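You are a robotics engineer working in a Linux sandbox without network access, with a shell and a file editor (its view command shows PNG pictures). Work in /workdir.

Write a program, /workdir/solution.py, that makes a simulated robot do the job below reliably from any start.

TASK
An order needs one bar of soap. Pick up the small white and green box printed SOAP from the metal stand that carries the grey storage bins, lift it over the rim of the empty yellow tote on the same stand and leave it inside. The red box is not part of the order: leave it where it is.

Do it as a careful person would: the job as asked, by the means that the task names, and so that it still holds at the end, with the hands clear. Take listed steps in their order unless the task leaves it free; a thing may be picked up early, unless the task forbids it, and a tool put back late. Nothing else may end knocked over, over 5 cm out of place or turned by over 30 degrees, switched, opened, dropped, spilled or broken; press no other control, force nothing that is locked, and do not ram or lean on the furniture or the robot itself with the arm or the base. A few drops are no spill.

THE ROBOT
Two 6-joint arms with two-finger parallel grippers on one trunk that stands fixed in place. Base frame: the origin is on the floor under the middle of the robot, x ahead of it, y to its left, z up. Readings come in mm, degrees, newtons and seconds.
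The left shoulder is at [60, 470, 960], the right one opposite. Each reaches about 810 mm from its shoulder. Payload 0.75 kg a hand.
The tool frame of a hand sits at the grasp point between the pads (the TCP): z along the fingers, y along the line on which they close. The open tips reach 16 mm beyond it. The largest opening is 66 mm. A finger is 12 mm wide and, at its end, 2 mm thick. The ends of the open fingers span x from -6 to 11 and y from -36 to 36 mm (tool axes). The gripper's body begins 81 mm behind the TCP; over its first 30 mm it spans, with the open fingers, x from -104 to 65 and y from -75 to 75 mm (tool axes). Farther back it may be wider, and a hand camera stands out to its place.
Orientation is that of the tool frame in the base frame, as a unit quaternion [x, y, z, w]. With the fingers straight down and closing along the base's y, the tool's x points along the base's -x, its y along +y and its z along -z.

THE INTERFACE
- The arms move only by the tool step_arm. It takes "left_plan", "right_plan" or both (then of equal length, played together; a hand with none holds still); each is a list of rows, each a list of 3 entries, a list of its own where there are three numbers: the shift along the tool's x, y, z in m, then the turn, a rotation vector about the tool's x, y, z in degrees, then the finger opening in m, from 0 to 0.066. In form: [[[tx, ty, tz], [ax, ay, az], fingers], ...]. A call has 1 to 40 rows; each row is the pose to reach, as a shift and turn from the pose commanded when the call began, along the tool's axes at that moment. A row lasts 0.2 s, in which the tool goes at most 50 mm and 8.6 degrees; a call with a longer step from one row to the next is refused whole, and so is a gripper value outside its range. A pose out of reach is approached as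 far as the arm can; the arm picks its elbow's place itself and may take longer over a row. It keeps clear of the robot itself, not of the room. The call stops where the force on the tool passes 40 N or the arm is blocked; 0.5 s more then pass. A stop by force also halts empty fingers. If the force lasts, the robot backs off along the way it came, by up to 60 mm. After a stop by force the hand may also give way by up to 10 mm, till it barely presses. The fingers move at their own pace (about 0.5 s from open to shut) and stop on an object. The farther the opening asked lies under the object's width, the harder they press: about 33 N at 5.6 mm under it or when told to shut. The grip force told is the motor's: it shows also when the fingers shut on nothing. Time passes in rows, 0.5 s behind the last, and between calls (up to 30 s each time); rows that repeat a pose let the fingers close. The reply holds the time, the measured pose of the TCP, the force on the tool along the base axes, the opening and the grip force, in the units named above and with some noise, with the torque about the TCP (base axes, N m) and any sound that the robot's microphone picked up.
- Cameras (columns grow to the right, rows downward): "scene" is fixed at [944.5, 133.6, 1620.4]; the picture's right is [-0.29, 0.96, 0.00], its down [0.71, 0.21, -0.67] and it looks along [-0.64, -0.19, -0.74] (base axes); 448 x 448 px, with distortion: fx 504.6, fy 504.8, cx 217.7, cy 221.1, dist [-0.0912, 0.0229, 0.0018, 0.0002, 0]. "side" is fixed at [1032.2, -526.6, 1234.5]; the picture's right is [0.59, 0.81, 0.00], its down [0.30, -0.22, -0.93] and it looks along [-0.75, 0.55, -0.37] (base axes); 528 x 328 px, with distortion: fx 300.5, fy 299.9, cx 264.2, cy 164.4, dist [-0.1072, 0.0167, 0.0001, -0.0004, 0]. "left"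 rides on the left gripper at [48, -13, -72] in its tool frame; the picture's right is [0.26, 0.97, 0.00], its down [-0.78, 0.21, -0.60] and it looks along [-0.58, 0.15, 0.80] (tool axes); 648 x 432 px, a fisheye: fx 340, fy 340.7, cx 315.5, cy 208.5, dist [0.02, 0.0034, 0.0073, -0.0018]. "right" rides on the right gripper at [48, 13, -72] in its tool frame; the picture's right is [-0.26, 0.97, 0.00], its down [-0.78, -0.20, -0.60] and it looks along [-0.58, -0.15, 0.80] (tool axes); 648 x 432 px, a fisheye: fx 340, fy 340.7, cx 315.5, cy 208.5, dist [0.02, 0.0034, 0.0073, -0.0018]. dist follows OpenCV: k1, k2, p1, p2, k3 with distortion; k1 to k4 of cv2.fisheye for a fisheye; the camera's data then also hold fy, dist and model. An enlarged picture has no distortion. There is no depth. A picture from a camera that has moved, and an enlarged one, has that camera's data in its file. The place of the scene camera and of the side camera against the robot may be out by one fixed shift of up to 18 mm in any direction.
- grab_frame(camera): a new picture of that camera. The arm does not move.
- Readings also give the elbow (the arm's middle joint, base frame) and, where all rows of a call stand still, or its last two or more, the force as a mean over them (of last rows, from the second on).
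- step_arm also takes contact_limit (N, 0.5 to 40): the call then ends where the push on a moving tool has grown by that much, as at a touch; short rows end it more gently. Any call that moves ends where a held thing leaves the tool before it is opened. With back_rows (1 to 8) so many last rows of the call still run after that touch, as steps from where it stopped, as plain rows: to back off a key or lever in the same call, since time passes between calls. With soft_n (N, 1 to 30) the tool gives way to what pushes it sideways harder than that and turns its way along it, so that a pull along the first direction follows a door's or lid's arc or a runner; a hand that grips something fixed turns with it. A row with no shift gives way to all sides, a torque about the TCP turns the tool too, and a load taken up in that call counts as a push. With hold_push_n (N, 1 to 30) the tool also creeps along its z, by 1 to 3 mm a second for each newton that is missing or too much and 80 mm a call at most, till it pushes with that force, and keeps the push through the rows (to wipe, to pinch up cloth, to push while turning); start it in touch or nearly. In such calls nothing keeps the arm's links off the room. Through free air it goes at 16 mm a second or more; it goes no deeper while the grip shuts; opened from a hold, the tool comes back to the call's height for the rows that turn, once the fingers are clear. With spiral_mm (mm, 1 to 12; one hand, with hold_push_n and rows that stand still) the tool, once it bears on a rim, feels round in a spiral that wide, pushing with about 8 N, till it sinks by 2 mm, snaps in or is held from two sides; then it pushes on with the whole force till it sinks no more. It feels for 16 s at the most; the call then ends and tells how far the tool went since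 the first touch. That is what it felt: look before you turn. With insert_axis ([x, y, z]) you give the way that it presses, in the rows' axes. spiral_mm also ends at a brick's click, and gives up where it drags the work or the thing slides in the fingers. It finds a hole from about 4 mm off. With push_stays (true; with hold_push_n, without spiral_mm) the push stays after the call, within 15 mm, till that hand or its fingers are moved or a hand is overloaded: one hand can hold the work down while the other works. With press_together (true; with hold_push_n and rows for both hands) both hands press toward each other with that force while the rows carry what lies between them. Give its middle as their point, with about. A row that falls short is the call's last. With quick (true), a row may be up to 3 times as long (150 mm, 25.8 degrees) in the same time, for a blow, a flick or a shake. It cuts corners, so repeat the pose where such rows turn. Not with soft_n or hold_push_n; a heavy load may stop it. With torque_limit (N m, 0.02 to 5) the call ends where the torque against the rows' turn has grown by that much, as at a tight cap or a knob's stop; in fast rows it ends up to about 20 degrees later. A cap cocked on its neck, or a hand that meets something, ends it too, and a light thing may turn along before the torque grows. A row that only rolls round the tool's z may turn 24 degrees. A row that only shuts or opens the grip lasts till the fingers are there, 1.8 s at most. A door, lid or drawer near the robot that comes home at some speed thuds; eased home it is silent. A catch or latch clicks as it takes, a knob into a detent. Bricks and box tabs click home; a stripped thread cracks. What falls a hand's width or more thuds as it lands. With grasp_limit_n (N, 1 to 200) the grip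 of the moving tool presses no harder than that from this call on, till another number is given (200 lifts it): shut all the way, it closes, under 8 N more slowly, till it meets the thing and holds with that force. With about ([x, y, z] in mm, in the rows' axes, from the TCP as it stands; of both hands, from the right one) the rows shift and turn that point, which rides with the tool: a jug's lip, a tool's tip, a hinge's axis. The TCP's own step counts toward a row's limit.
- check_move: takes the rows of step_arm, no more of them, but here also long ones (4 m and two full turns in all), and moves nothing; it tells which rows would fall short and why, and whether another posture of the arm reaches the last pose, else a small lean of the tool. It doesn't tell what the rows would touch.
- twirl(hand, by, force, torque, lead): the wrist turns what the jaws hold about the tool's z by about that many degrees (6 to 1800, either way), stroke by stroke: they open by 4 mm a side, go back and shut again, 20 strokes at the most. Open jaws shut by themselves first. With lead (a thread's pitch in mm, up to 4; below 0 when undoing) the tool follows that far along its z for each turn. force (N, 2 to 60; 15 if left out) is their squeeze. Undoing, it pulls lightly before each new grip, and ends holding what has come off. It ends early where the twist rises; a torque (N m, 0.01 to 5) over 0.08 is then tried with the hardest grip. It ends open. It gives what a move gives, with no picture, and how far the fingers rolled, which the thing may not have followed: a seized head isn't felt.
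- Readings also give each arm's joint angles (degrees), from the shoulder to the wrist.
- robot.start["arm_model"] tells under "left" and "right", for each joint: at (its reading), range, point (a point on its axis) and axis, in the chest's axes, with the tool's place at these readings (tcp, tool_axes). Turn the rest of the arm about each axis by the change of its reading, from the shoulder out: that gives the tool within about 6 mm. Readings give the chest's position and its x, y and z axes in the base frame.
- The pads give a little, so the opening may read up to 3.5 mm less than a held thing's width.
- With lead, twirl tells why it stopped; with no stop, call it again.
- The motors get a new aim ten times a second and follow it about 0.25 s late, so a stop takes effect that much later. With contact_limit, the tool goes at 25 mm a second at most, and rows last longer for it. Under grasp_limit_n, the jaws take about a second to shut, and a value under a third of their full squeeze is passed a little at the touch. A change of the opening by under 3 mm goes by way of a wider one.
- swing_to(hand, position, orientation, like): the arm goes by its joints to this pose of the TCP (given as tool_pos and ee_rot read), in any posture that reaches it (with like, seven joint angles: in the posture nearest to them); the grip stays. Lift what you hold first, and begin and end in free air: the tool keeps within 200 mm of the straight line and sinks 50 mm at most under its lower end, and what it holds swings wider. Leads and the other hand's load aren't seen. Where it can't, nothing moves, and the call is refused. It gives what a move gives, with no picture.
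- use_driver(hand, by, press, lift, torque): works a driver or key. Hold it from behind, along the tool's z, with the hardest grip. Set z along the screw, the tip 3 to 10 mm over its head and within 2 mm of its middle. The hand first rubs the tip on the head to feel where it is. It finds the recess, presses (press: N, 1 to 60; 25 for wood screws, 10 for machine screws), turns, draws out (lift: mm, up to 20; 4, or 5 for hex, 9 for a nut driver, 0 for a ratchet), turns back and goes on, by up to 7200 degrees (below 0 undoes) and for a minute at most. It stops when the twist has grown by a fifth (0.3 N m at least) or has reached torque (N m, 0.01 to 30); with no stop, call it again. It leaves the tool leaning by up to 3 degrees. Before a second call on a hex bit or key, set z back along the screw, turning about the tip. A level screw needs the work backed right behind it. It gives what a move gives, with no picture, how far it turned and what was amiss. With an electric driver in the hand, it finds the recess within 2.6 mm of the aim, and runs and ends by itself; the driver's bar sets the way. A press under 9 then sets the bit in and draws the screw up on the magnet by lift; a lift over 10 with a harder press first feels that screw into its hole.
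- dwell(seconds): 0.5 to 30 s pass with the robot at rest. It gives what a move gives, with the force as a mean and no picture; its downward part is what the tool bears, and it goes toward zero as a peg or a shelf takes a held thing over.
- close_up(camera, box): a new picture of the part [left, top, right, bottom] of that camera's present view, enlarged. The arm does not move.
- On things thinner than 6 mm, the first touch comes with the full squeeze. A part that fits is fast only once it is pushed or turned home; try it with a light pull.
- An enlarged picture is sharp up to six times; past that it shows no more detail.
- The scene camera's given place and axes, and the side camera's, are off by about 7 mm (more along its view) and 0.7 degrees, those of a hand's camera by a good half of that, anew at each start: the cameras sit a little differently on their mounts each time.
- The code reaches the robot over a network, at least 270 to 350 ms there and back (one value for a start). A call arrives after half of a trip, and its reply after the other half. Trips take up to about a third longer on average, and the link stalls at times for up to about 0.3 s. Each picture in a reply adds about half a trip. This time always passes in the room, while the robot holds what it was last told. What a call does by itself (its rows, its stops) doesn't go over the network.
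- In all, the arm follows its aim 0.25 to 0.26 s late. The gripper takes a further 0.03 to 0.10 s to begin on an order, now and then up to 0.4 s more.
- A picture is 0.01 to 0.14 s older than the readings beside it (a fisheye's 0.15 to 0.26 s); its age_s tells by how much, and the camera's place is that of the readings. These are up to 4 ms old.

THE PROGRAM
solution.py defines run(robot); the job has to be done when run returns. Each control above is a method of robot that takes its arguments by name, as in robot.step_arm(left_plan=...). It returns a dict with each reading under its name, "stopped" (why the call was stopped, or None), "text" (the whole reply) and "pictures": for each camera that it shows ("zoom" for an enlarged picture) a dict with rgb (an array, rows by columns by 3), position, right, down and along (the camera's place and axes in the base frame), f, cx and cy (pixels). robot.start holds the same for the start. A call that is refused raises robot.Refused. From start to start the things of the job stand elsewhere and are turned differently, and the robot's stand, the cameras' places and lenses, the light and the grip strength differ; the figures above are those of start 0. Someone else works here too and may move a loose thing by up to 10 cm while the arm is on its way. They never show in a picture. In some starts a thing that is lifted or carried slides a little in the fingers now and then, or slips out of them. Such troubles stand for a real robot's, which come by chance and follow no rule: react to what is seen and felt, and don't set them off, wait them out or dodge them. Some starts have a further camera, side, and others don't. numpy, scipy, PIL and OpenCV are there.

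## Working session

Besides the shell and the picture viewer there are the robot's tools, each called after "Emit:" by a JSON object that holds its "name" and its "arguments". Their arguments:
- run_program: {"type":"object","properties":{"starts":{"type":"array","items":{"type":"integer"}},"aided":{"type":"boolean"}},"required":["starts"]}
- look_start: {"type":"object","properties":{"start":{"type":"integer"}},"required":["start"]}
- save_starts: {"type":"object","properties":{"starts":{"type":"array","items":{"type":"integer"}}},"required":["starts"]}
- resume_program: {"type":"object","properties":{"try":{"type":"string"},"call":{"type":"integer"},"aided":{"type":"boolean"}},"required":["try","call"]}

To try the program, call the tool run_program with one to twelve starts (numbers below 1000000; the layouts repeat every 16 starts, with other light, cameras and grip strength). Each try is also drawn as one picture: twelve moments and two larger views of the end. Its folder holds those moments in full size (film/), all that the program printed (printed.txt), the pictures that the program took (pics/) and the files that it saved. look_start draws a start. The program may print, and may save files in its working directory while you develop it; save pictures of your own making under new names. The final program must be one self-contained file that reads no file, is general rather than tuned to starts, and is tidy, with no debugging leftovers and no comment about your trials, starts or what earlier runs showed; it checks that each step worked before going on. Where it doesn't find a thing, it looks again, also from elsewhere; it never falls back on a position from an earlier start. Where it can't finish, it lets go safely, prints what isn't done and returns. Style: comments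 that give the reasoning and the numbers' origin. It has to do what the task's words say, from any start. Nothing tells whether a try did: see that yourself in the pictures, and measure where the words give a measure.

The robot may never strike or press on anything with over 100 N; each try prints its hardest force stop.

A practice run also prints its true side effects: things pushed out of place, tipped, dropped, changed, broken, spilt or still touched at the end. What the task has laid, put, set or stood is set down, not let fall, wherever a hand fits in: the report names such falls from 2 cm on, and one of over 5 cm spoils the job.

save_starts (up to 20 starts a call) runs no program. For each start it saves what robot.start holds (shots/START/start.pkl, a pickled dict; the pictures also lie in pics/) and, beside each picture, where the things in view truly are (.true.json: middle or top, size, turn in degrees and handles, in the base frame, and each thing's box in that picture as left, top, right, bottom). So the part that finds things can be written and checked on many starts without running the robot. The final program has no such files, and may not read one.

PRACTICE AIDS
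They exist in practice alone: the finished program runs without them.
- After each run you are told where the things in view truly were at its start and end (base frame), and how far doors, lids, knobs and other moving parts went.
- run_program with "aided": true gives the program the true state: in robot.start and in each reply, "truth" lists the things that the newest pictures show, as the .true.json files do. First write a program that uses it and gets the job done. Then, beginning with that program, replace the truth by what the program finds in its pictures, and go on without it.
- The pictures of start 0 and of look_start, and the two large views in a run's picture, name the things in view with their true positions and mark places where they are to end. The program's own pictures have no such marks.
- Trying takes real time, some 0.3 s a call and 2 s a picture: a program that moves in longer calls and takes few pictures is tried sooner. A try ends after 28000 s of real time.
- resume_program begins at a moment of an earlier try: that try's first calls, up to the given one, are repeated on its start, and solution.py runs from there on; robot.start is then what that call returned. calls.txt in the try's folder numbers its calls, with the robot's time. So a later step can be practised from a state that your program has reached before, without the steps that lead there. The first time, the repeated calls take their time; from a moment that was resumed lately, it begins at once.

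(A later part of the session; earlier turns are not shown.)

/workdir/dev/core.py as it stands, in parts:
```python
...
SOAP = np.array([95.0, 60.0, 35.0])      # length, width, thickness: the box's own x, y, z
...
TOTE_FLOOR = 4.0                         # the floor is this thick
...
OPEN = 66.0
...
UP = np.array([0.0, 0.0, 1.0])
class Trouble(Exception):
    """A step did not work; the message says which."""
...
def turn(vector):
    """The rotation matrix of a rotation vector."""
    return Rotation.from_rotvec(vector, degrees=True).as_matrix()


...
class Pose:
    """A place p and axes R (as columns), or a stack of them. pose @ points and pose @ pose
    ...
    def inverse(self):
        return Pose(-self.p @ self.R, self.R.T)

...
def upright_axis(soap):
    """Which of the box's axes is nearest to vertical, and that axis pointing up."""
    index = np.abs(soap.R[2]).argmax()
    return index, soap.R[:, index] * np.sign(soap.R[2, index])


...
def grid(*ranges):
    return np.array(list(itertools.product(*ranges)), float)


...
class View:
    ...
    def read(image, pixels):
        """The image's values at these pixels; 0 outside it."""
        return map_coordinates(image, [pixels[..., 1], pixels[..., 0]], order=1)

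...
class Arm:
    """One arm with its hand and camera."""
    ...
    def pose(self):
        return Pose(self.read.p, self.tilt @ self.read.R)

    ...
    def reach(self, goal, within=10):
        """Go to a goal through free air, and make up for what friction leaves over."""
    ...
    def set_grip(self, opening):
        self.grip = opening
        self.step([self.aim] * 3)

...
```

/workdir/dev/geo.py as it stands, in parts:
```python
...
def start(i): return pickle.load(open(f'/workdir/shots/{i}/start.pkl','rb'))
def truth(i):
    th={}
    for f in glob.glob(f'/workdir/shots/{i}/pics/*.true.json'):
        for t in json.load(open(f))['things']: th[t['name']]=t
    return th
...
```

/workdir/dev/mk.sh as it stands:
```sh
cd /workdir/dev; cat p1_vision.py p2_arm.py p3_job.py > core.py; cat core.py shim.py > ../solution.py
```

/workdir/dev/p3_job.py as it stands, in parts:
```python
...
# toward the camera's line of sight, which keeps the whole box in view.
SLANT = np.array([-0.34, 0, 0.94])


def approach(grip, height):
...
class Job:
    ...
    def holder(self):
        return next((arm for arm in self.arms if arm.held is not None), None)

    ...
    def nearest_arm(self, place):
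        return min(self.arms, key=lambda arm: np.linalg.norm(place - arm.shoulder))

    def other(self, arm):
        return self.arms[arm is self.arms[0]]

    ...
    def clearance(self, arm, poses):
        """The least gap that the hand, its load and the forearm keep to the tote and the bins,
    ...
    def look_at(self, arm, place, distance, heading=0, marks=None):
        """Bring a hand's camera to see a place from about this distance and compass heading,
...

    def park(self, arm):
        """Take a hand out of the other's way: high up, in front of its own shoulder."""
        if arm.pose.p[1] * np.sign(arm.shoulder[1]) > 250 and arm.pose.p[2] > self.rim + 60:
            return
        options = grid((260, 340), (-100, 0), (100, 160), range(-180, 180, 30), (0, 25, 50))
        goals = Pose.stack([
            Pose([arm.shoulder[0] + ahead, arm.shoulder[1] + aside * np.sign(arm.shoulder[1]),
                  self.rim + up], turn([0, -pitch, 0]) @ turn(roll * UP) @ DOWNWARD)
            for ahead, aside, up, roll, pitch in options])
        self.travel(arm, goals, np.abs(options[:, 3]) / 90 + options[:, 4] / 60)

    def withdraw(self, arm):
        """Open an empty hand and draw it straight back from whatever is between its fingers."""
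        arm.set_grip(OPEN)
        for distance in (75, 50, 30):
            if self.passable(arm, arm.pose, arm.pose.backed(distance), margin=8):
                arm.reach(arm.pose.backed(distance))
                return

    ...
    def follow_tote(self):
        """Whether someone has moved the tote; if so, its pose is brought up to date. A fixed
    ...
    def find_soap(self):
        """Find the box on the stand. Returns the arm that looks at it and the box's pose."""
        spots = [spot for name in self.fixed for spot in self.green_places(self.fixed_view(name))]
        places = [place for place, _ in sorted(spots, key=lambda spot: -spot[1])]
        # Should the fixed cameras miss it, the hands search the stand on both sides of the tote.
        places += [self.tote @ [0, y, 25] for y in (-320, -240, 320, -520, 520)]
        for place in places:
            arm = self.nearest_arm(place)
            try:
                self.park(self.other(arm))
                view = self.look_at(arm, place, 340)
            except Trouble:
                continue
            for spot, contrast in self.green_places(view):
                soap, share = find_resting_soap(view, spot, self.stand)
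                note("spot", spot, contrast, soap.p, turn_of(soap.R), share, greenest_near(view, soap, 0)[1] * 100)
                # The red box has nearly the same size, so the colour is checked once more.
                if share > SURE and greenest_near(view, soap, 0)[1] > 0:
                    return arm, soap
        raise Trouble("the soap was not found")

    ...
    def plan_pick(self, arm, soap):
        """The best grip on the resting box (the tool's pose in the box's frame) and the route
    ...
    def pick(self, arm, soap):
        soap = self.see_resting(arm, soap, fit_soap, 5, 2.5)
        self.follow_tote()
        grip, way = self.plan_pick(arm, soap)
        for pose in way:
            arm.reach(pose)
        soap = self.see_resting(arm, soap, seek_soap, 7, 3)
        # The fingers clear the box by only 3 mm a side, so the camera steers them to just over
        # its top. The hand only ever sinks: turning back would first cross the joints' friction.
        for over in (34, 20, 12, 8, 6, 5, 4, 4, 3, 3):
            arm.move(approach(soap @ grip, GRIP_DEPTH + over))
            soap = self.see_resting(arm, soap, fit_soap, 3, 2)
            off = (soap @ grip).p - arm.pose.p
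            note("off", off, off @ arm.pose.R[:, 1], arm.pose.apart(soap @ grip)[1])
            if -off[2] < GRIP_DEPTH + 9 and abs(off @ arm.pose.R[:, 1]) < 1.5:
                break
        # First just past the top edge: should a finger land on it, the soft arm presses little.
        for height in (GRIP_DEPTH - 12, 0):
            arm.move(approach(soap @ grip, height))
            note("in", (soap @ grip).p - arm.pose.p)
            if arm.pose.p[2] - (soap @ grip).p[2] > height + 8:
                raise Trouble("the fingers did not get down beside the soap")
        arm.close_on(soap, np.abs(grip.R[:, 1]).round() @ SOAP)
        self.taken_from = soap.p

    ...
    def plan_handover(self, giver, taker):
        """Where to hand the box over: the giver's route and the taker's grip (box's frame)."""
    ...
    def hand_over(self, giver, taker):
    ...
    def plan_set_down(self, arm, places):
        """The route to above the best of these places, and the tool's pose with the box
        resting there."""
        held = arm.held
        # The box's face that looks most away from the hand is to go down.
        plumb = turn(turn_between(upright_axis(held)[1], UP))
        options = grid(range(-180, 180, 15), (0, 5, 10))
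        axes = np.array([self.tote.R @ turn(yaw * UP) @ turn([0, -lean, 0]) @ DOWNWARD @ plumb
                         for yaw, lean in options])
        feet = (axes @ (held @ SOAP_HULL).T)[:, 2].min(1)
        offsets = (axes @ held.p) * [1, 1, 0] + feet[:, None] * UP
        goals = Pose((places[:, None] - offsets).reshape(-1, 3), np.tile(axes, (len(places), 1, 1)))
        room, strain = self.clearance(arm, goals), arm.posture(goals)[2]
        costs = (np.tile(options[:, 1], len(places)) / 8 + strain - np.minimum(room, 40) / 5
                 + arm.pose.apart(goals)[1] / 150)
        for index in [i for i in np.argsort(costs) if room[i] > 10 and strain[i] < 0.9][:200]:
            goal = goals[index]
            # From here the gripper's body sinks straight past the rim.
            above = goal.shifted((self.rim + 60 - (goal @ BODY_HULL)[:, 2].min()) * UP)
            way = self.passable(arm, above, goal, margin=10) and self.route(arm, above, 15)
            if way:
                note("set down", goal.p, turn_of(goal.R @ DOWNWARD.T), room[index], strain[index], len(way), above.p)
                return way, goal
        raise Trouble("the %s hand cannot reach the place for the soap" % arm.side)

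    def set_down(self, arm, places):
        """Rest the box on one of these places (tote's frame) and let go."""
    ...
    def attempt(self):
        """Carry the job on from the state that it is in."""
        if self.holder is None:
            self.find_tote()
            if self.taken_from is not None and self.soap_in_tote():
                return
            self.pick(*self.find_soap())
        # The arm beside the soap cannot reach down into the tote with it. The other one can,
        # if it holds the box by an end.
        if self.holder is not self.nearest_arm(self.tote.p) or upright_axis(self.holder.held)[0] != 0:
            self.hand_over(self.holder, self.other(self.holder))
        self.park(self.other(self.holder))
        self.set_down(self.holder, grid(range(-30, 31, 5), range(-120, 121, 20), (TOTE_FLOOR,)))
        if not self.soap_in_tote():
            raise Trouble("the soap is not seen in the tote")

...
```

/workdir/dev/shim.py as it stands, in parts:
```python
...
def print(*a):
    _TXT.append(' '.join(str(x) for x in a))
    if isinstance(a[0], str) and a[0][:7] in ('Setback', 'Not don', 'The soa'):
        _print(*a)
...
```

```bash
cd /workdir/dev; python3 - <<'E'
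s=open('p3_job.py').read()
s=s.replace('''        if arm.pose.p[1] * np.sign(arm.shoulder[1]) > 250 and arm.pose.p[2] > self.rim + 60:
            return
''','''        if self.parked(arm):
            return
''')
s=s.replace('''    def park(self, arm):''','''    def parked(self, arm):
        ahead, aside, _ = arm.pose.p - arm.shoulder
        return ahead < 370 and abs(aside) < 130 and arm.pose.p[2] > self.rim + 60

    def park(self, arm):''')
s=s.replace('''        arm.set_grip(OPEN)
        for distance in (75, 50, 30):
            if self.passable''','''        arm.set_grip(OPEN)
        for distance in (75, 50, 30):
            if not self.parked(arm) and self.passable''')
s=s.replace('''        # The arm beside the soap cannot reach down into the tote with it. The other one can,
        # if it holds the box by an end.
        if self.holder is not self.nearest_arm(self.tote.p) or upright_axis(self.holder.held)[0] != 0:
            self.hand_over(self.holder, self.other(self.holder))
        self.park(self.other(self.holder))
        self.set_down(self.holder, grid(range(-30, 31, 5), range(-120, 121, 20), (TOTE_FLOOR,)))
''','''        # The arm beside the soap seldom reaches the tote's floor, and only a box that hangs
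        # by its end keeps the wide gripper up where the tote is widest.
        arm = self.holder
        if upright_axis(arm.held)[0] != 0 or self.plan_set_down(arm, FLOOR_PLACES) is None:
            self.hand_over(arm, self.other(arm))
        self.set_down(self.holder, FLOOR_PLACES)
''')
s=s.replace('''        self.follow_tote()
        way, goal = self.plan_set_down(arm, self.tote @ places)
''','''        self.park(self.other(arm))
        self.follow_tote()
        plan = self.plan_set_down(arm, places)
        if plan is None:
            raise Trouble("the %s hand cannot reach the place for the soap" % arm.side)
        way, goal = plan
''')
s=s.replace('''                return way, goal
        raise Trouble("the %s hand cannot reach the place for the soap" % arm.side)
''','''                return way, goal
        return None
''')
s=s.replace('''        """The route to above the best of these places, and the tool's pose with the box
        resting there."""
        held = arm.held
''','''        """The route to above the best of these places (tote's frame) and the tool's pose with
        the box resting there; None if none can be reached."""
        held, places = arm.held, self.tote @ places
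''')
s=s.replace('''SLANT = np.array([-0.34, 0, 0.94])
''','''SLANT = np.array([-0.34, 0, 0.94])
FLOOR_PLACES = grid(range(-30, 31, 5), range(-120, 121, 20), (TOTE_FLOOR,))   # tote's frame
''')
open('p3_job.py','w').write(s)
E
sh mk.sh; cat > fake.py <<'E'
"""planner-only test with ideal arms"""
import sys, time
from geo import *
import core; from core import *
core.note=lambda *a: None
class R_:
    def __init__(s,i): s.start=start(i)
def ideal(self,goal,within=0):
    self.read=Pose(goal.p,self.tilt.T@goal.R); self.aim=self.read
Arm.reach=ideal; Arm.look=lambda s:None; Arm.set_grip=lambda s,o:None
def trial(i,off=(0,0),yaw=0,upright=2,toff=(0,0,0)):
    T=truth(i); j=Job(R_(i)); j.tote=Pose(np.array(T['open tub']['centre'])*[1,1,0]+[0,0,702]+toff)
    soap=Pose(np.r_[np.array(T['soap box']['centre'][:2])+off,702+SOAP[upright]/2],turn(yaw*UP)@np.roll(np.eye(3),upright+1,1))
    L,R=j.arms
    try:
        j.look_at(j.nearest_arm(j.tote.p),j.tote@[0,0,218],340); j.park(L); j.look_at(R,soap.p,340)
        g,way=j.plan_pick(R,soap); R.reach(soap@g); R.held=g.inverse()
        if upright!=0 or j.plan_set_down(R,FLOOR_PLACES) is None:
            way,grip=j.plan_handover(R,L); R.reach(way[-1]); L.reach(R.pose@R.held@grip); L.held=grip.inverse(); R.held=None
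            j.withdraw(R); j.park(R)
        else: return 'direct'
        p=j.plan_set_down(L,FLOOR_PLACES)
        if p is None: return 'no set down'
        room=j.clearance(L,p[1][None])[0]; L.reach(p[1]); L.held=None; j.withdraw(L); j.look_at(L,j.tote@[0,0,30],400,-60,j.tote @ grid((-65, 0, 65), (-140, 0, 140), (30,)))
        return 'ok' if room>20 else 'ok tight'
    except Trouble as t: return str(t)
if __name__=='__main__':
    rng=np.random.default_rng(int(sys.argv[1])); import collections; C=collections.Counter()
    for k in range(int(sys.argv[2])):
        i=rng.choice([0,1,2,6,7,9,10]); mode=sys.argv[3]; a=rng.uniform(0,2*np.pi); off=rng.uniform(30,100)*np.array([np.cos(a),np.sin(a)])
        yaw=rng.uniform(-30,30); up=2; toff=rng.normal(size=3)*[7,7,4]
        if mode=='nom': off*=0.1; yaw*=.1
        if mode=='any': yaw=rng.uniform(-90,90); up=rng.choice([2,2,1,0]); off*=.6
        if mode=='tote': toff+=np.r_[off,0]; off*=0; yaw=0
        r=trial(i,off,yaw,up,toff); C[r]+=1
        if r not in('ok','direct'): print(i,truth(i)['soap box']['centre'][:2],off,round(yaw),up,toff,r)
    print(C)
E
export OMP_NUM_THREADS=1; python3 fake.py 0 60 nom > a.txt & python3 fake.py 1 60 nudge > b.txt; wait; cat a.txt b.txt
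```

```text
1 [600.0, -250.0] [7.9 1.4] -3 2 [-0.5  1.4  2.8] ok tight
1 [600.0, -250.0] [ 1.9 -2.9] -1 2 [8.2 5.5 3.4] ok tight
1 [600.0, -250.0] [-4.3 -4.8] -2 2 [ 4.7 -3.5  5.4] ok tight
1 [600.0, -250.0] [-0.3 -9. ] -2 2 [-9.9 -5.8 11. ] ok tight
1 [600.0, -250.0] [3.3 8.4] 0 2 [ 7.2  1.2 -3.2] ok tight
1 [600.0, -250.0] [-1.8 -5. ] -2 2 [ 2.4 -3.9 -4.4] ok tight
1 [600.0, -250.0] [ 4.3 -7.1] 1 2 [-3.4 -6.8 -2.5] ok tight
Counter({'ok': 53, 'ok tight': 7})
6 [500.0, -250.0] [-57.6  37. ] -28 2 [ 0.2  3.8 -2.9] there is no place to hand the soap over
6 [500.0, -250.0] [-20.3  58.3] -22 2 [-2.  -5.5 -1. ] no grip on the soap is within reach
2 [600.0, -200.0] [-6.9 40.7] 28 2 [-0.9 14.8 -4.4] there is no place to hand the soap over
1 [600.0, -250.0] [-48.4   8.6] -30 2 [ 1.9 -6.9 -4.4] ok tight
10 [550.0, -300.0] [16.2 73. ] 18 2 [-11.5   1.8   4.9] no grip on the soap is within reach
1 [600.0, -250.0] [ 47.  -36.6] 5 2 [ 1.8  6.3 -1.4] ok tight
10 [550.0, -300.0] [ 57.3 -50.2] -15 2 [  1.4 -11.4  -4.8] ok tight
9 [500.0, -300.0] [81.1 33.7] -20 2 [-0.   3.1  1.9] there is no place to hand the soap over
9 [500.0, -300.0] [-24.2  18.4] -14 2 [  7.4 -15.8  -0.6] there is no place to hand the soap over
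1 [600.0, -250.0] [-59.   55.1] 9 2 [-4.6  6.  -0.5] no grip on the soap is within reach
0 [550.0, -250.0] [-37.1  57. ] -18 2 [-10.6  12.3  -0.4] there is no place to hand the soap over
1 [600.0, -250.0] [-84.9  -3.2] -12 2 [-1.6  3.   1.1] ok tight
1 [600.0, -250.0] [-20.9  53.8] 26 2 [ 4.6 13.8  0.8] there is no place to hand the soap over
2 [600.0, -200.0] [-33.   94.3] -14 2 [ 6.2 -8.  -3.1] no grip on the soap is within reach
0 [550.0, -250.0] [29.9 71.2] 4 2 [-3.1 -1.4 -1.3] no grip on the soap is within reach
7 [450.0, -200.0] [49.6 63.1] -13 2 [-1.  -4.7 -2.1] no grip on the soap is within reach
6 [500.0, -250.0] [24.2 63.1] -3 2 [-5.2  2.5  1.6] no grip on the soap is within reach
0 [550.0, -250.0] [87.  11.8] -26 2 [-12.3  -7.2   0.2] no grip on the soap is within reach
2 [600.0, -200.0] [-20.6  33.4] -7 2 [ 6.3 -6.4 -2.5] there is no place to hand the soap over
6 [500.0, -250.0] [16.3 27.1] -26 2 [-9.7 -1.6 -3.5] there is no place to hand the soap over
7 [450.0, -200.0] [-48.4  67.2] -26 2 [ 0.9  1.8 -3.1] no grip on the soap is within reach
6 [500.0, -250.0] [-52.1  45.6] 7 2 [0.  2.3 3.8] there is no place to hand the soap over
1 [600.0, -250.0] [-9.6 69.7] 18 2 [-1.3 -3.6  3.8] no grip on the soap is within reach
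2 [600.0, -200.0] [ 2.6 64.5] 1 2 [-7.7  4.1 -5.3] no grip on the soap is within reach
1 [600.0, -250.0] [  8.8 -48.7] 25 2 [ 0.5 -5.5 -2.2] ok tight
6 [500.0, -250.0] [-52.5  51.6] 0 2 [ 2.9  6.1 -1.3] there is no place to hand the soap over
1 [600.0, -250.0] [-38.2 -41.9] 11 2 [ 5.  -8.5  1.8] ok tight
10 [550.0, -300.0] [-0.1 37. ] -1 2 [-1.3 -0.7  4.6] there is no place to hand the soap over
Counter({'ok': 32, 'there is no place to hand the soap over': 11, 'no grip on the soap is within reach': 11, 'ok tight': 6})
```

Emit:
{"name": "run_program", "arguments": {"starts": [108,111,112,113,114,115,116,117,118,119]}}

```text
start 108: the program ran to its end; ended at 172 s after 146 calls; force stops 0; side effects: none; picture: runs/009_start108/film.png
truly, at the start (base frame, mm): soap box middle [550.0, -250.0, 719.0], turned 0.0 degrees; open tub middle [510.0, 60.0, 811.0], turned 0.0 degrees
truly, at the end (base frame, mm): soap box middle [540.0, -299.0, 719.0], turned -13.0 degrees; open tub middle [510.0, 60.0, 811.0], turned 0.0 degrees; stationery box middle [550.0, -401.0, 724.0], turned -90.0 degrees
truly, parts that move: third clamp lever turns from 0 (shut) to 100 (open) degrees: -0 at the start, -0 to -0 on the way, -0 at the end; third clamp plunger slides from -1 (shut) to 24 (open) mm: 0.4 at the start, 0.4 to 0.4 on the way, 0.4 at the end; third clamp tip slides from 0 (shut) to 5 (open) mm: 2 at the start, 2 to 2 on the way, 2 at the end; fourth clamp lever turns from 0 (shut) to 100 (open) degrees: -0 at the start, -0 to -0 on the way, -0 at the end; second clamp lever turns from 0 (shut) to 100 (open) degrees: -0 at the start, -0 to -0 on the way, -0 at the end; fourth clamp plunger slides from -1 (shut) to 24 (open) mm: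 0.4 at the start, 0.4 to 0.4 on the way, 0.4 at the end
Setback: the fingers did not get down beside the soap
Setback: the soap slipped out of the right hand
Setback: there is no place to hand the soap over
Setback: there is no place to hand the soap over
Setback: there is no place to hand the soap over
Setback: there is no place to hand the soap over
Not done: the soap is not in the tote.

start 111: the program ran to its end; ended at 87 s after 65 calls; force stops 0; side effects: none; picture: runs/009_start111/film.png
truly, at the start (base frame, mm): soap box middle [500.0, -300.0, 719.0], turned 0.0 degrees; open tub middle [460.0, 10.0, 811.0], turned 0.0 degrees; stationery box middle [500.0, -450.0, 724.0], turned -90.0 degrees
truly, at the end (base frame, mm): soap box middle [464.0, 92.0, 753.0], turned -99.0 degrees; open tub middle [460.0, 10.0, 811.0], turned 0.0 degrees; stationery box middle [500.0, -450.0, 724.0], turned -90.0 degrees; second clamp lever middle [640.0, 253.0, 743.0], turned to -0.0 degrees (shut 0.0, open 100.0); third clamp lever middle [640.0, -223.0, 743.0], turned to -0.0 degrees (shut 0.0, open 100.0)
truly, parts that move: second clamp lever turns from 0 (shut) to 100 (open) degrees: -0 at the start, -0 to -0 on the way, -0 at the end; third clamp lever turns from 0 (shut) to 100 (open) degrees: -0 at the start, -0 to -0 on the way, -0 at the end; third clamp plunger slides from -1 (shut) to 24 (open) mm: 0.4 at the start, 0.4 to 0.4 on the way, 0.4 at the end; third clamp tip slides from 0 (shut) to 5 (open) mm: 2 at the start, 2 to 2 on the way, 2 at the end; fourth clamp lever turns from 0 (shut) to 100 (open) degrees: -0 at the start, -0 to -0 on the way, -0 at the end
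The soap is in the tote.

start 112: the program ran to its end; ended at 89 s after 66 calls; force stops 0; side effects: none; picture: runs/009_start112/film.png
truly, at the start (base frame, mm): soap box middle [550.0, -250.0, 719.0], turned 0.0 degrees; open tub middle [510.0, 60.0, 811.0], turned 0.0 degrees
truly, at the end (base frame, mm): soap box middle [523.0, 152.0, 753.0], turned 165.0 degrees; open tub middle [510.0, 60.0, 811.0], turned 0.0 degrees; stationery box middle [550.0, -400.0, 724.0], turned -90.0 degrees; second clamp lever middle [690.0, 304.0, 743.0], turned to -0.0 degrees (shut 0.0, open 100.0)
truly, parts that move: third clamp lever turns from 0 (shut) to 100 (open) degrees: -0 at the start, -0 to -0 on the way, -0 at the end; third clamp plunger slides from -1 (shut) to 24 (open) mm: 0.4 at the start, 0.4 to 0.4 on the way, 0.4 at the end; third clamp tip slides from 0 (shut) to 5 (open) mm: 2 at the start, 2 to 2 on the way, 2 at the end; fourth clamp lever turns from 0 (shut) to 100 (open) degrees: -0 at the start, -0 to -0 on the way, -0 at the end; second clamp lever turns from 0 (shut) to 100 (open) degrees: -0 at the start, -0 to -0 on the way, -0 at the end; second clamp plunger slides from -1 (shut) to 24 (open) mm: 0.4 at the start, 0.4 to 0.4 on the way, 0.4 at the end; second clamp tip slides from 0 (shut) to 5 (open) mm: 2 at the start, 2 to 2 on the way, 2 at the end
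The soap is in the tote.

start 113: the program ran to its end; ended at 82 s after 60 calls; force stops 0; side effects: none; picture: runs/009_start113/film.png
truly, at the start (base frame, mm): soap box middle [600.0, -250.0, 719.0], turned 0.0 degrees; open tub middle [560.0, 60.0, 811.0], turned 0.0 degrees
truly, at the end (base frame, mm): soap box middle [532.0, 141.0, 753.0], turned 109.0 degrees; open tub middle [560.0, 60.0, 811.0], turned 0.0 degrees; second clamp lever middle [740.0, 304.0, 743.0], turned to -0.0 degrees (shut 0.0, open 100.0); stationery box middle [600.0, -400.0, 724.0], turned -90.0 degrees
truly, parts that move: third clamp lever turns from 0 (shut) to 100 (open) degrees: -0 at the start, -0 to -0 on the way, -0 at the end; third clamp plunger slides from -1 (shut) to 24 (open) mm: 0.4 at the start, 0.4 to 0.4 on the way, 0.4 at the end; third clamp tip slides from 0 (shut) to 5 (open) mm: 2 at the start, 2 to 2 on the way, 2 at the end; fourth clamp lever turns from 0 (shut) to 100 (open) degrees: -0 at the start, -0 to -0 on the way, -0 at the end; second clamp lever turns from 0 (shut) to 100 (open) degrees: -0 at the start, -0 to -0 on the way, -0 at the end; second clamp plunger slides from -1 (shut) to 24 (open) mm: 0.4 at the start, 0.4 to 0.4 on the way, 0.4 at the end
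The soap is in the tote.

start 114: the program ran to its end; ended at 81 s after 60 calls; force stops 0; side effects: none; picture: runs/009_start114/film.png
truly, at the start (base frame, mm): soap box middle [600.0, -200.0, 719.0], turned 0.0 degrees; open tub middle [560.0, 110.0, 811.0], turned 0.0 degrees
truly, at the end (base frame, mm): soap box middle [558.0, 197.0, 753.0], turned 95.0 degrees; open tub middle [560.0, 110.0, 811.0], turned 0.0 degrees; second clamp lever middle [740.0, 354.0, 743.0], turned to -0.0 degrees (shut 0.0, open 100.0); stationery box middle [600.0, -350.0, 724.0], turned -90.0 degrees
truly, parts that move: third clamp lever turns from 0 (shut) to 100 (open) degrees: -0 at the start, -0 to -0 on the way, -0 at the end; third clamp plunger slides from -1 (shut) to 24 (open) mm: 0.4 at the start, 0.4 to 0.4 on the way, 0.4 at the end; third clamp tip slides from 0 (shut) to 5 (open) mm: 2 at the start, 2 to 2 on the way, 2 at the end; fourth clamp lever turns from 0 (shut) to 100 (open) degrees: -0 at the start, -0 to -0 on the way, -0 at the end; second clamp lever turns from 0 (shut) to 100 (open) degrees: -0 at the start, -0 to -0 on the way, -0 at the end; second clamp plunger slides from -1 (shut) to 24 (open) mm: 0.4 at the start, 0.4 to 0.4 on the way, 0.4 at the end; second clamp tip slides from 0 (shut) to 5 (open) mm: 2 at the start, 2 to 2 on the way, 2 at the end
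The soap is in the tote.

start 115: the program ran to its end; ended at 87 s after 61 calls; force stops 0; side effects: none; picture: runs/009_start115/film.png
truly, at the start (base frame, mm): soap box middle [600.0, -250.0, 719.0], turned 0.0 degrees; open tub middle [560.0, 60.0, 811.0], turned 0.0 degrees
truly, at the end (base frame, mm): soap box middle [552.0, 134.0, 753.0], turned 111.0 degrees; open tub middle [560.0, 60.0, 811.0], turned 0.0 degrees; second clamp lever middle [740.0, 304.0, 743.0], turned to -0.0 degrees (shut 0.0, open 100.0); stationery box middle [600.0, -400.0, 724.0], turned -90.0 degrees
truly, parts that move: third clamp lever turns from 0 (shut) to 100 (open) degrees: -0 at the start, -0 to -0 on the way, -0 at the end; third clamp plunger slides from -1 (shut) to 24 (open) mm: 0.4 at the start, 0.4 to 0.4 on the way, 0.4 at the end; third clamp tip slides from 0 (shut) to 5 (open) mm: 2 at the start, 2 to 2 on the way, 2 at the end; fourth clamp lever turns from 0 (shut) to 100 (open) degrees: -0 at the start, -0 to -0 on the way, -0 at the end; second clamp lever turns from 0 (shut) to 100 (open) degrees: -0 at the start, -0 to -0 on the way, -0 at the end; second clamp plunger slides from -1 (shut) to 24 (open) mm: 0.4 at the start, 0.4 to 0.4 on the way, 0.4 at the end; second clamp tip slides from 0 (shut) to 5 (open) mm: 2 at the start, 2 to 2 on the way, 2 at the end
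The soap is in the tote.

start 116: the program ran to its end; ended at 134 s after 106 calls; force stops 0; side effects: none; picture: runs/009_start116/film.png
truly, at the start (base frame, mm): soap box middle [550.0, -250.0, 719.0], turned 0.0 degrees; open tub middle [510.0, 60.0, 811.0], turned 0.0 degrees
truly, at the end (base frame, mm): soap box middle [514.0, 143.0, 753.0], turned 81.0 degrees; open tub middle [510.0, 60.0, 811.0], turned 0.0 degrees; stationery box middle [550.0, -400.0, 724.0], turned -90.0 degrees; second clamp lever middle [690.0, 304.0, 743.0], turned to -0.0 degrees (shut 0.0, open 100.0)
truly, parts that move: third clamp lever turns from 0 (shut) to 100 (open) degrees: -0 at the start, -0 to -0 on the way, -0 at the end; third clamp plunger slides from -1 (shut) to 24 (open) mm: 0.4 at the start, 0.4 to 0.4 on the way, 0.4 at the end; third clamp tip slides from 0 (shut) to 5 (open) mm: 2 at the start, 2 to 2 on the way, 2 at the end; fourth clamp lever turns from 0 (shut) to 100 (open) degrees: -0 at the start, -0 to -0 on the way, -0 at the end; second clamp lever turns from 0 (shut) to 100 (open) degrees: -0 at the start, -0 to -0 on the way, -0 at the end; second clamp plunger slides from -1 (shut) to 24 (open) mm: 0.4 at the start, 0.4 to 0.4 on the way, 0.4 at the end
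Setback: the soap slipped out of the right hand
The soap is in the tote.

start 117: the program ran to its end; ended at 89 s after 63 calls; force stops 0; side effects: none; picture: runs/009_start117/film.png
truly, at the start (base frame, mm): soap box middle [600.0, -200.0, 719.0], turned 0.0 degrees; open tub middle [560.0, 110.0, 811.0], turned 0.0 degrees
truly, at the end (base frame, mm): soap box middle [562.0, 189.0, 753.0], turned 86.0 degrees; open tub middle [560.0, 110.0, 811.0], turned 0.0 degrees; second clamp lever middle [740.0, 353.0, 743.0], turned to -0.0 degrees (shut 0.0, open 100.0); stationery box middle [600.0, -350.0, 724.0], turned -90.0 degrees
truly, parts that move: third clamp lever turns from 0 (shut) to 100 (open) degrees: -0 at the start, -0 to -0 on the way, -0 at the end; third clamp plunger slides from -1 (shut) to 24 (open) mm: 0.4 at the start, 0.4 to 0.4 on the way, 0.4 at the end; third clamp tip slides from 0 (shut) to 5 (open) mm: 2 at the start, 2 to 2 on the way, 2 at the end; fourth clamp lever turns from 0 (shut) to 100 (open) degrees: -0 at the start, -0 to -0 on the way, -0 at the end; second clamp lever turns from 0 (shut) to 100 (open) degrees: -0 at the start, -0 to -0 on the way, -0 at the end; second clamp plunger slides from -1 (shut) to 24 (open) mm: 0.4 at the start, 0.4 to 0.4 on the way, 0.4 at the end; second clamp tip slides from 0 (shut) to 5 (open) mm: 2 at the start, 2 to 2 on the way, 2 at the end
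The soap is in the tote.

start 118: the program ran to its end; ended at 175 s after 138 calls; force stops 0; side effects: none; picture: runs/009_start118/film.png
truly, at the start (base frame, mm): soap box middle [500.0, -250.0, 719.0], turned 0.0 degrees; open tub middle [460.0, 60.0, 811.0], turned 0.0 degrees; stationery box middle [500.0, -400.0, 724.0], turned -90.0 degrees
truly, at the end (base frame, mm): soap box middle [458.0, 147.0, 753.0], turned 96.0 degrees; open tub middle [460.0, 60.0, 811.0], turned 0.0 degrees; stationery box middle [500.0, -400.0, 724.0], turned -90.0 degrees; second clamp lever middle [640.0, 304.0, 743.0], turned to -0.0 degrees (shut 0.0, open 100.0)
truly, parts that move: second clamp lever turns from 0 (shut) to 100 (open) degrees: -0 at the start, -0 to -0 on the way, -0 at the end; third clamp lever turns from 0 (shut) to 100 (open) degrees: -0 at the start, -0 to -0 on the way, -0 at the end; third clamp plunger slides from -1 (shut) to 24 (open) mm: 0.4 at the start, 0.4 to 0.4 on the way, 0.4 at the end; third clamp tip slides from 0 (shut) to 5 (open) mm: 2 at the start, 2 to 2 on the way, 2 at the end; fourth clamp lever turns from 0 (shut) to 100 (open) degrees: -0 at the start, -0 to -0 on the way, -0 at the end; second clamp plunger slides from -1 (shut) to 24 (open) mm: 0.4 at the start, 0.4 to 0.4 on the way, 0.4 at the end; second clamp tip slides from 0 (shut) to 5 (open) mm: 2 at the start, 2 to 2 on the way, 2 at the end
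Setback: the fingers did not get down beside the soap
Setback: the soap slipped out of the right hand
The soap is in the tote.

start 119: the program ran to its end; ended at 84 s after 64 calls; force stops 0; side effects: none; picture: runs/009_start119/film.png
truly, at the start (base frame, mm): soap box middle [450.0, -200.0, 719.0], turned 0.0 degrees; open tub middle [410.0, 110.0, 811.0], turned 0.0 degrees; stationery box middle [450.0, -350.0, 724.0], turned -90.0 degrees
truly, at the end (base frame, mm): soap box middle [410.0, 83.0, 753.0], turned -94.0 degrees; open tub middle [410.0, 110.0, 811.0], turned 0.0 degrees; stationery box middle [450.0, -350.0, 724.0], turned -90.0 degrees; second clamp lever middle [590.0, 353.0, 743.0], turned to -0.0 degrees (shut 0.0, open 100.0)
truly, parts that move: second clamp lever turns from 0 (shut) to 100 (open) degrees: -0 at the start, -0 to -0 on the way, -0 at the end; third clamp lever turns from 0 (shut) to 100 (open) degrees: -0 at the start, -0 to -0 on the way, -0 at the end; third clamp plunger slides from -1 (shut) to 24 (open) mm: 0.4 at the start, 0.4 to 0.4 on the way, 0.4 at the end; third clamp tip slides from 0 (shut) to 5 (open) mm: 2 at the start, 2 to 2 on the way, 2 at the end; fourth clamp lever turns from 0 (shut) to 100 (open) degrees: -0 at the start, -0 to -0 on the way, -0 at the end; second clamp plunger slides from -1 (shut) to 24 (open) mm: 0.4 at the start, 0.4 to 0.4 on the way, 0.4 at the end; second clamp tip slides from 0 (shut) to 5 (open) mm: 2 at the start, 2 to 2 on the way, 2 at the end
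The soap is in the tote.
```

```bash
cd /workdir/dev; cut -c1-135 ../runs/009_start108/notes.txt | sed -n '1,150p' | grep -v "^  #.* l t"
```

```text
watch scene [511.5   50.9  734.37] 0.7
rim left [500.21  43.1  698.26] 0.75
  #7 r t=8 rows=4 [403.4, -263.4, 1002.8] F [2 3 8] o 66.1 J [31  8 91  0 80 31]  
spot [ 545.   -265.    723.26] 0.02 [ 562.71 -257.46  722.65] [-0.74 -2.37 -3.9 ] 0.77 2.8
resting [ 562.53 -257.93  722.76] [-1.2  -2.8  -3.94] 0.75
followed 0.17 0.02 0.7
pick [  1.23 159.86   6.98] 24.59 0.67 1
  #11 r t=13 rows=6 [479.0, -254.6, 813.6] F [4 2 5] o 66.1 J [ 31  26 108 -21  27  54]  
resting [ 548.53 -237.13  718.78] [ 2.7   0.02 -2.28] 0.72
  #13 r t=15 rows=1 [488.6, -247.8, 782.6] F [-12  -6   5] o 66.1 J [ 30  31 106 -19  22  49]  
resting [ 548.13 -241.89  718.35] [ 0.36  0.29 -2.34] 0.71
off [ 57.79   4.17 -56.25] 2.46 1.22
  #15 r t=17 rows=1 [507.3, -246.2, 773.0] F [-12  -7   6] o 66.1 J [ 29  34 103 -16  21  45]  
resting [ 548.5  -242.5   720.03] [-0.06  0.73 -2.  ] 0.73
off [ 39.83   2.39 -44.7 ] -0.28 0.74
  #17 r t=18 rows=1 [515.7, -244.3, 767.2] F [-14  -8   4] o 66.1 J [ 28  36 100 -14  22  44]  
resting [ 548.9  -242.31  720.07] [-0.27 -0.74 -2.32] 0.71
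off [ 30.54   0.89 -39.8 ] -1.97 0.81
  #19 r t=20 rows=1 [517.2, -247.8, 759.4] F [-12  -8   7] o 66.1 J [ 28  37 100 -17  22  46]  
resting [ 547.79 -241.65  720.16] [ 0.67  0.93 -1.94] 0.7
off [ 29.17   4.33 -31.07] 3.5 1.44
  #21 r t=21 rows=1 [519.0, -242.6, 760.2] F [-14  -7   6] o 66.1 J [ 28  37  99 -13  22  42]  
resting [ 548.49 -242.56  720.79] [ 0.56 -0.2  -1.92] 0.68
off [ 27.3   -1.7  -31.78] -3.38 1.09
  #23 r t=23 rows=1 [521.4, -245.8, 759.4] F [-6 -1  5] o 66.1 J [ 27  38  99 -10  21  39]  
resting [ 549.17 -243.37  719.96] [-0.95 -0.85 -2.26] 0.69
off [ 25.14   1.76 -32.05] -0.76 1.75
  #25 r t=25 rows=1 [537.4, -243.4, 754.0] F [-11  -6  17] o 66.1 J [ 27  40  96 -15  20  44]  
in [  9.14  -0.64 -26.65]
Setback: the fingers did not get down beside the soap
  #27 r t=27 rows=1 [538.4, -242.2, 754.0] F [-9 -5 15] o 66.1 J [ 28  40  96 -16  20  44]  
  #29 r t=30 rows=3 [538.8, -241.9, 754.1] F [-7 -4 15] o 66.1 J [ 28  40  96 -16  20  44]  
  #30 r t=31 rows=3 [506.7, -256.4, 793.1] F [14  6 -9] o 66.1 J [ 28  31 103 -14  24  42]  
  #31 r t=32 rows=1 [505.9, -248.6, 821.6] F [ -2  -2 -10] o 66.1 J [ 29  27 103 -13  27  43]  
  #32 r t=34 rows=9 [327.8, -366.3, 1023.8] F [ 0  1 -9] o 66.1 J [ 21 -14 112   0  81  21]  
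  #33 r t=36 rows=1 [321.9, -370.2, 1022.6] F [13  5  4] o 66.1 J [ 21 -15 113   0  81  21]  
watch scene [511.34  50.82 734.19] 0.7
rim left [500.41  42.8  698.13] 0.78
  #40 r t=45 rows=4 [402.8, -269.6, 1001.4] F [-14  -7  -6] o 66.1 J [30  8 92  0 80 30]  
  #41 r t=46 rows=1 [411.5, -263.8, 996.4] F [-14  -9  -7] o 66.1 J [30 10 89  0 81 30]  
spot [ 550.   -270.    723.13] 0.02 [ 564.96 -259.39  723.09] [ -3.39   0.81 179.37] 0.75 2.61
resting [ 564.81 -259.26  723.19] [ -3.95   0.62 179.48] 0.76
followed 0.13 0.0 0.7
pick [172.41  -1.33 -30.4 ] 36.94 0.69 1
  #45 r t=51 rows=6 [478.8, -259.0, 816.6] F [4 3 6] o 66.1 J [ 30  24 109 -17  25  45]  
resting [ 551.88 -241.45  718.38] [   0.17    2.83 -179.07] 0.74
  #47 r t=53 rows=2 [494.3, -254.3, 780.4] F [-13  -5   6] o 66.1 J [ 28  31 106 -15  21  41]  
resting [ 552.55 -244.69  718.21] [  -0.25    0.23 -179.02] 0.72
off [ 56.45   8.   -54.31] 2.87 0.61
  #49 r t=54 rows=1 [513.8, -253.2, 772.1] F [-13  -6   6] o 66.1 J [ 27  34 102 -12  20  37]  
resting [ 551.61 -244.23  720.32] [  -0.83    1.07 -178.76] 0.74
off [ 36.33   6.9  -43.79] 2.81 0.87
  #51 r t=56 rows=1 [519.3, -248.7, 767.6] F [-14  -7   5] o 66.1 J [ 27  36 100  -9  21  35]  
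resting [ 552.05 -245.16  719.57] [   0.8    -1.02 -179.11] 0.73
off [ 30.34   2.63 -40.54] -2.06 0.85
  #53 r t=57 rows=1 [520.1, -251.4, 760.6] F [-12  -7   7] o 66.1 J [ 27  37 100 -11  21  37]  
resting [ 551.39 -244.11  719.85] [   0.28   -0.26 -179.1 ] 0.7
off [ 29.19   5.95 -33.09] 2.61 0.64
  #55 r t=59 rows=1 [522.4, -248.9, 759.9] F [-13  -8   7] o 66.1 J [ 27  37  99 -12  21  38]  
resting [ 551.02 -244.11  720.58] [  -1.3     1.61 -178.8 ] 0.73
off [ 27.23   2.63 -31.23] 0.04 1.18
  #57 r t=60 rows=1 [535.5, -246.0, 744.4] F [-13  -6   7] o 66.1 J [26 41 96 -9 20 34]  
in [ 14.13  -0.27 -15.73]
  #58 r t=61 rows=1 [550.7, -245.1, 729.2] F [-16  -6   6] o 66.1 J [25 45 92 -6 20 30]  
in [-1.07 -1.17 -0.53]
  #59 r t=63 rows=3 [552.0, -245.3, 728.4] F [-12  -5   5] o 59.7 J [25 45 91 -6 20 30]  
followed 0.21 0.01 0.71
handover 1.72 [ 477.57  -12.41 1002.43] [ 0.15  0.76 -0.63] [ 479.03   21.66 1013.63] [ 0.   -0.87 -0.5 ] 0
  #63 r t=71 rows=13 [553.2, -246.0, 913.6] F [3 2 7] o 0.0 J [25 26 84 -2 48 26] stopped in row 12 (right hand): the held thing left t
Setback: the soap slipped out of the right hand
  #65 r t=73 rows=1 [552.8, -246.6, 911.9] F [3 0 6] o 0.0 J [25 26 84 -2 48 26]  
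  #71 r t=82 rows=3 [551.9, -246.8, 909.1] F [-9 -4  1] o 65.8 J [25 26 84 -2 48 26]  
  #72 r t=84 rows=3 [527.7, -255.4, 957.7] F [ -1  -2 -10] o 65.8 J [25 20 84 -2 57 26]  
  #73 r t=85 rows=1 [528.3, -252.4, 981.3] F [  1  -1 -10] o 65.8 J [26 18 84 -2 57 27]  
  #74 r t=87 rows=7 [325.5, -365.7, 1032.0] F [13  6  3] o 65.8 J [ 21 -15 112   0  81  21]  
  #75 r t=88 rows=1 [315.6, -371.6, 1019.5] F [8 4 6] o 65.8 J [ 21 -15 114   0  81  21]  
watch scene [511.45  50.87 734.34] 0.7
rim left [500.77  42.38 698.41] 0.76
in tote 0
in tote 0
  #86 r t=102 rows=4 [393.0, -276.3, 999.2] F [-13  -8  -6] o 65.8 J [30  6 95  0 79 31]  
spot [ 535.   -275.    723.41] 0.02 [ 551.99 -262.97  723.07] [-0.57 -2.18 -2.23] 0.76 2.89
resting [ 552.08 -262.99  722.89] [-0.53 -2.48 -2.3 ] 0.74
followed 0.05 0.02 0.7
pick [  0. 160.   0.] 19.05 0.58 1
  #90 r t=107 rows=6 [467.5, -252.8, 815.3] F [2 0 6] o 65.8 J [ 34  25 108 -27  31  58]  
resting [ 537.82 -242.85  718.39] [ 1.84 -0.42 -0.7 ] 0.7
  #92 r t=109 rows=2 [479.8, -246.0, 780.3] F [-12  -5   6] o 65.8 J [ 33  31 106 -27  25  56]  
resting [ 536.9  -245.51  718.36] [ 0.55  0.27 -0.57] 0.7
off [ 55.39  -0.09 -53.88] 1.02 0.88
  #94 r t=110 rows=1 [495.0, -246.1, 772.8] F [-11  -7   6] o 65.8 J [ 32  34 104 -25  25  54]  
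resting [ 536.86 -246.04  719.19] [ 0.15  0.06 -0.52] 0.7
off [ 39.91  -0.06 -45.77] 0.41 0.34
  #96 r t=112 rows=1 [502.5, -245.9, 764.5] F [-12  -7   6] o 65.8 J [ 31  36 102 -24  24  52]  
resting [ 536.53 -246.5   720.26] [ 0.1   1.03 -0.45] 0.71
off [ 32.82  -0.67 -35.82] -0.47 0.95
  #98 r t=114 rows=1 [508.6, -245.8, 764.3] F [-14  -7   4] o 65.8 J [ 30  36 100 -22  25  49]  
resting [ 537.25 -246.87  720.86] [ 0.31 -0.17 -0.57] 0.71
off [ 26.53  -1.29 -35.72] -1.23 0.42
  #100 r t=115 rows=1 [508.7, -246.8, 761.4] F [-13  -8   5] o 65.8 J [ 30  37 100 -21  25  49]  
resting [ 537.33 -247.1   720.48] [-0.37  0.14 -0.44] 0.69
off [ 26.73  -0.02 -33.05] 0.06 0.51
  #102 r t=117 rows=1 [521.9, -246.4, 742.8] F [-13  -7   5] o 65.8 J [ 29  41  96 -21  25  48]  
in [ 13.53  -0.42 -14.45]
  #103 r t=118 rows=1 [535.1, -247.1, 728.3] F [-14  -7   7] o 65.8 J [ 28  44  92 -21  25  46]  
in [0.33 0.28 0.05]
  #104 r t=120 rows=3 [537.2, -246.6, 728.3] F [-9 -4  7] o 58.3 J [ 28  44  92 -20  25  46]  
followed 0.13 0.03 0.71
Setback: there is no place to hand the soap over
  #107 r t=123 rows=1 [537.7, -246.7, 728.3] F [-6 -3  6] o 58.3 J [ 28  44  92 -20  25  46]  
followed 0.15 0.02 0.71
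Setback: there is no place to hand the soap over
  #111 r t=128 rows=1 [538.0, -246.7, 728.3] F [-5 -3  6] o 58.3 J [ 28  45  92 -20  25  46]  
followed 0.19 0.01 0.71
Setback: there is no place to hand the soap over
  #115 r t=133 rows=1 [538.4, -246.6, 728.1] F [-4 -2  5] o 58.3 J [ 28  45  92 -20  25  46]  
followed 0.23 0.02 0.71
Setback: there is no place to hand the soap over
  #119 r t=138 rows=1 [538.7, -246.6, 728.1] F [-3 -1  5] o 58.3 J [ 28  45  92 -20  25  46]  
followed 0.2 0.01 0.7
set down [ 532.29 -288.23  723.66] [ -2.88 -19.96 -16.27] 42.89 0.5 1 [ 532.29 -288.23  922.68]
  #122 r t=142 rows=10 [528.7, -288.9, 897.4] F [ -1   0 -11] o 58.3 J [ 26  24  90 -16  52  50]  
  #123 r t=144 rows=2 [533.2, -288.2, 923.1] F [ -1   0 -11] o 58.3 J [ 26  22  89 -15  53  50]  
followed 0.18 0.0 0.7
```

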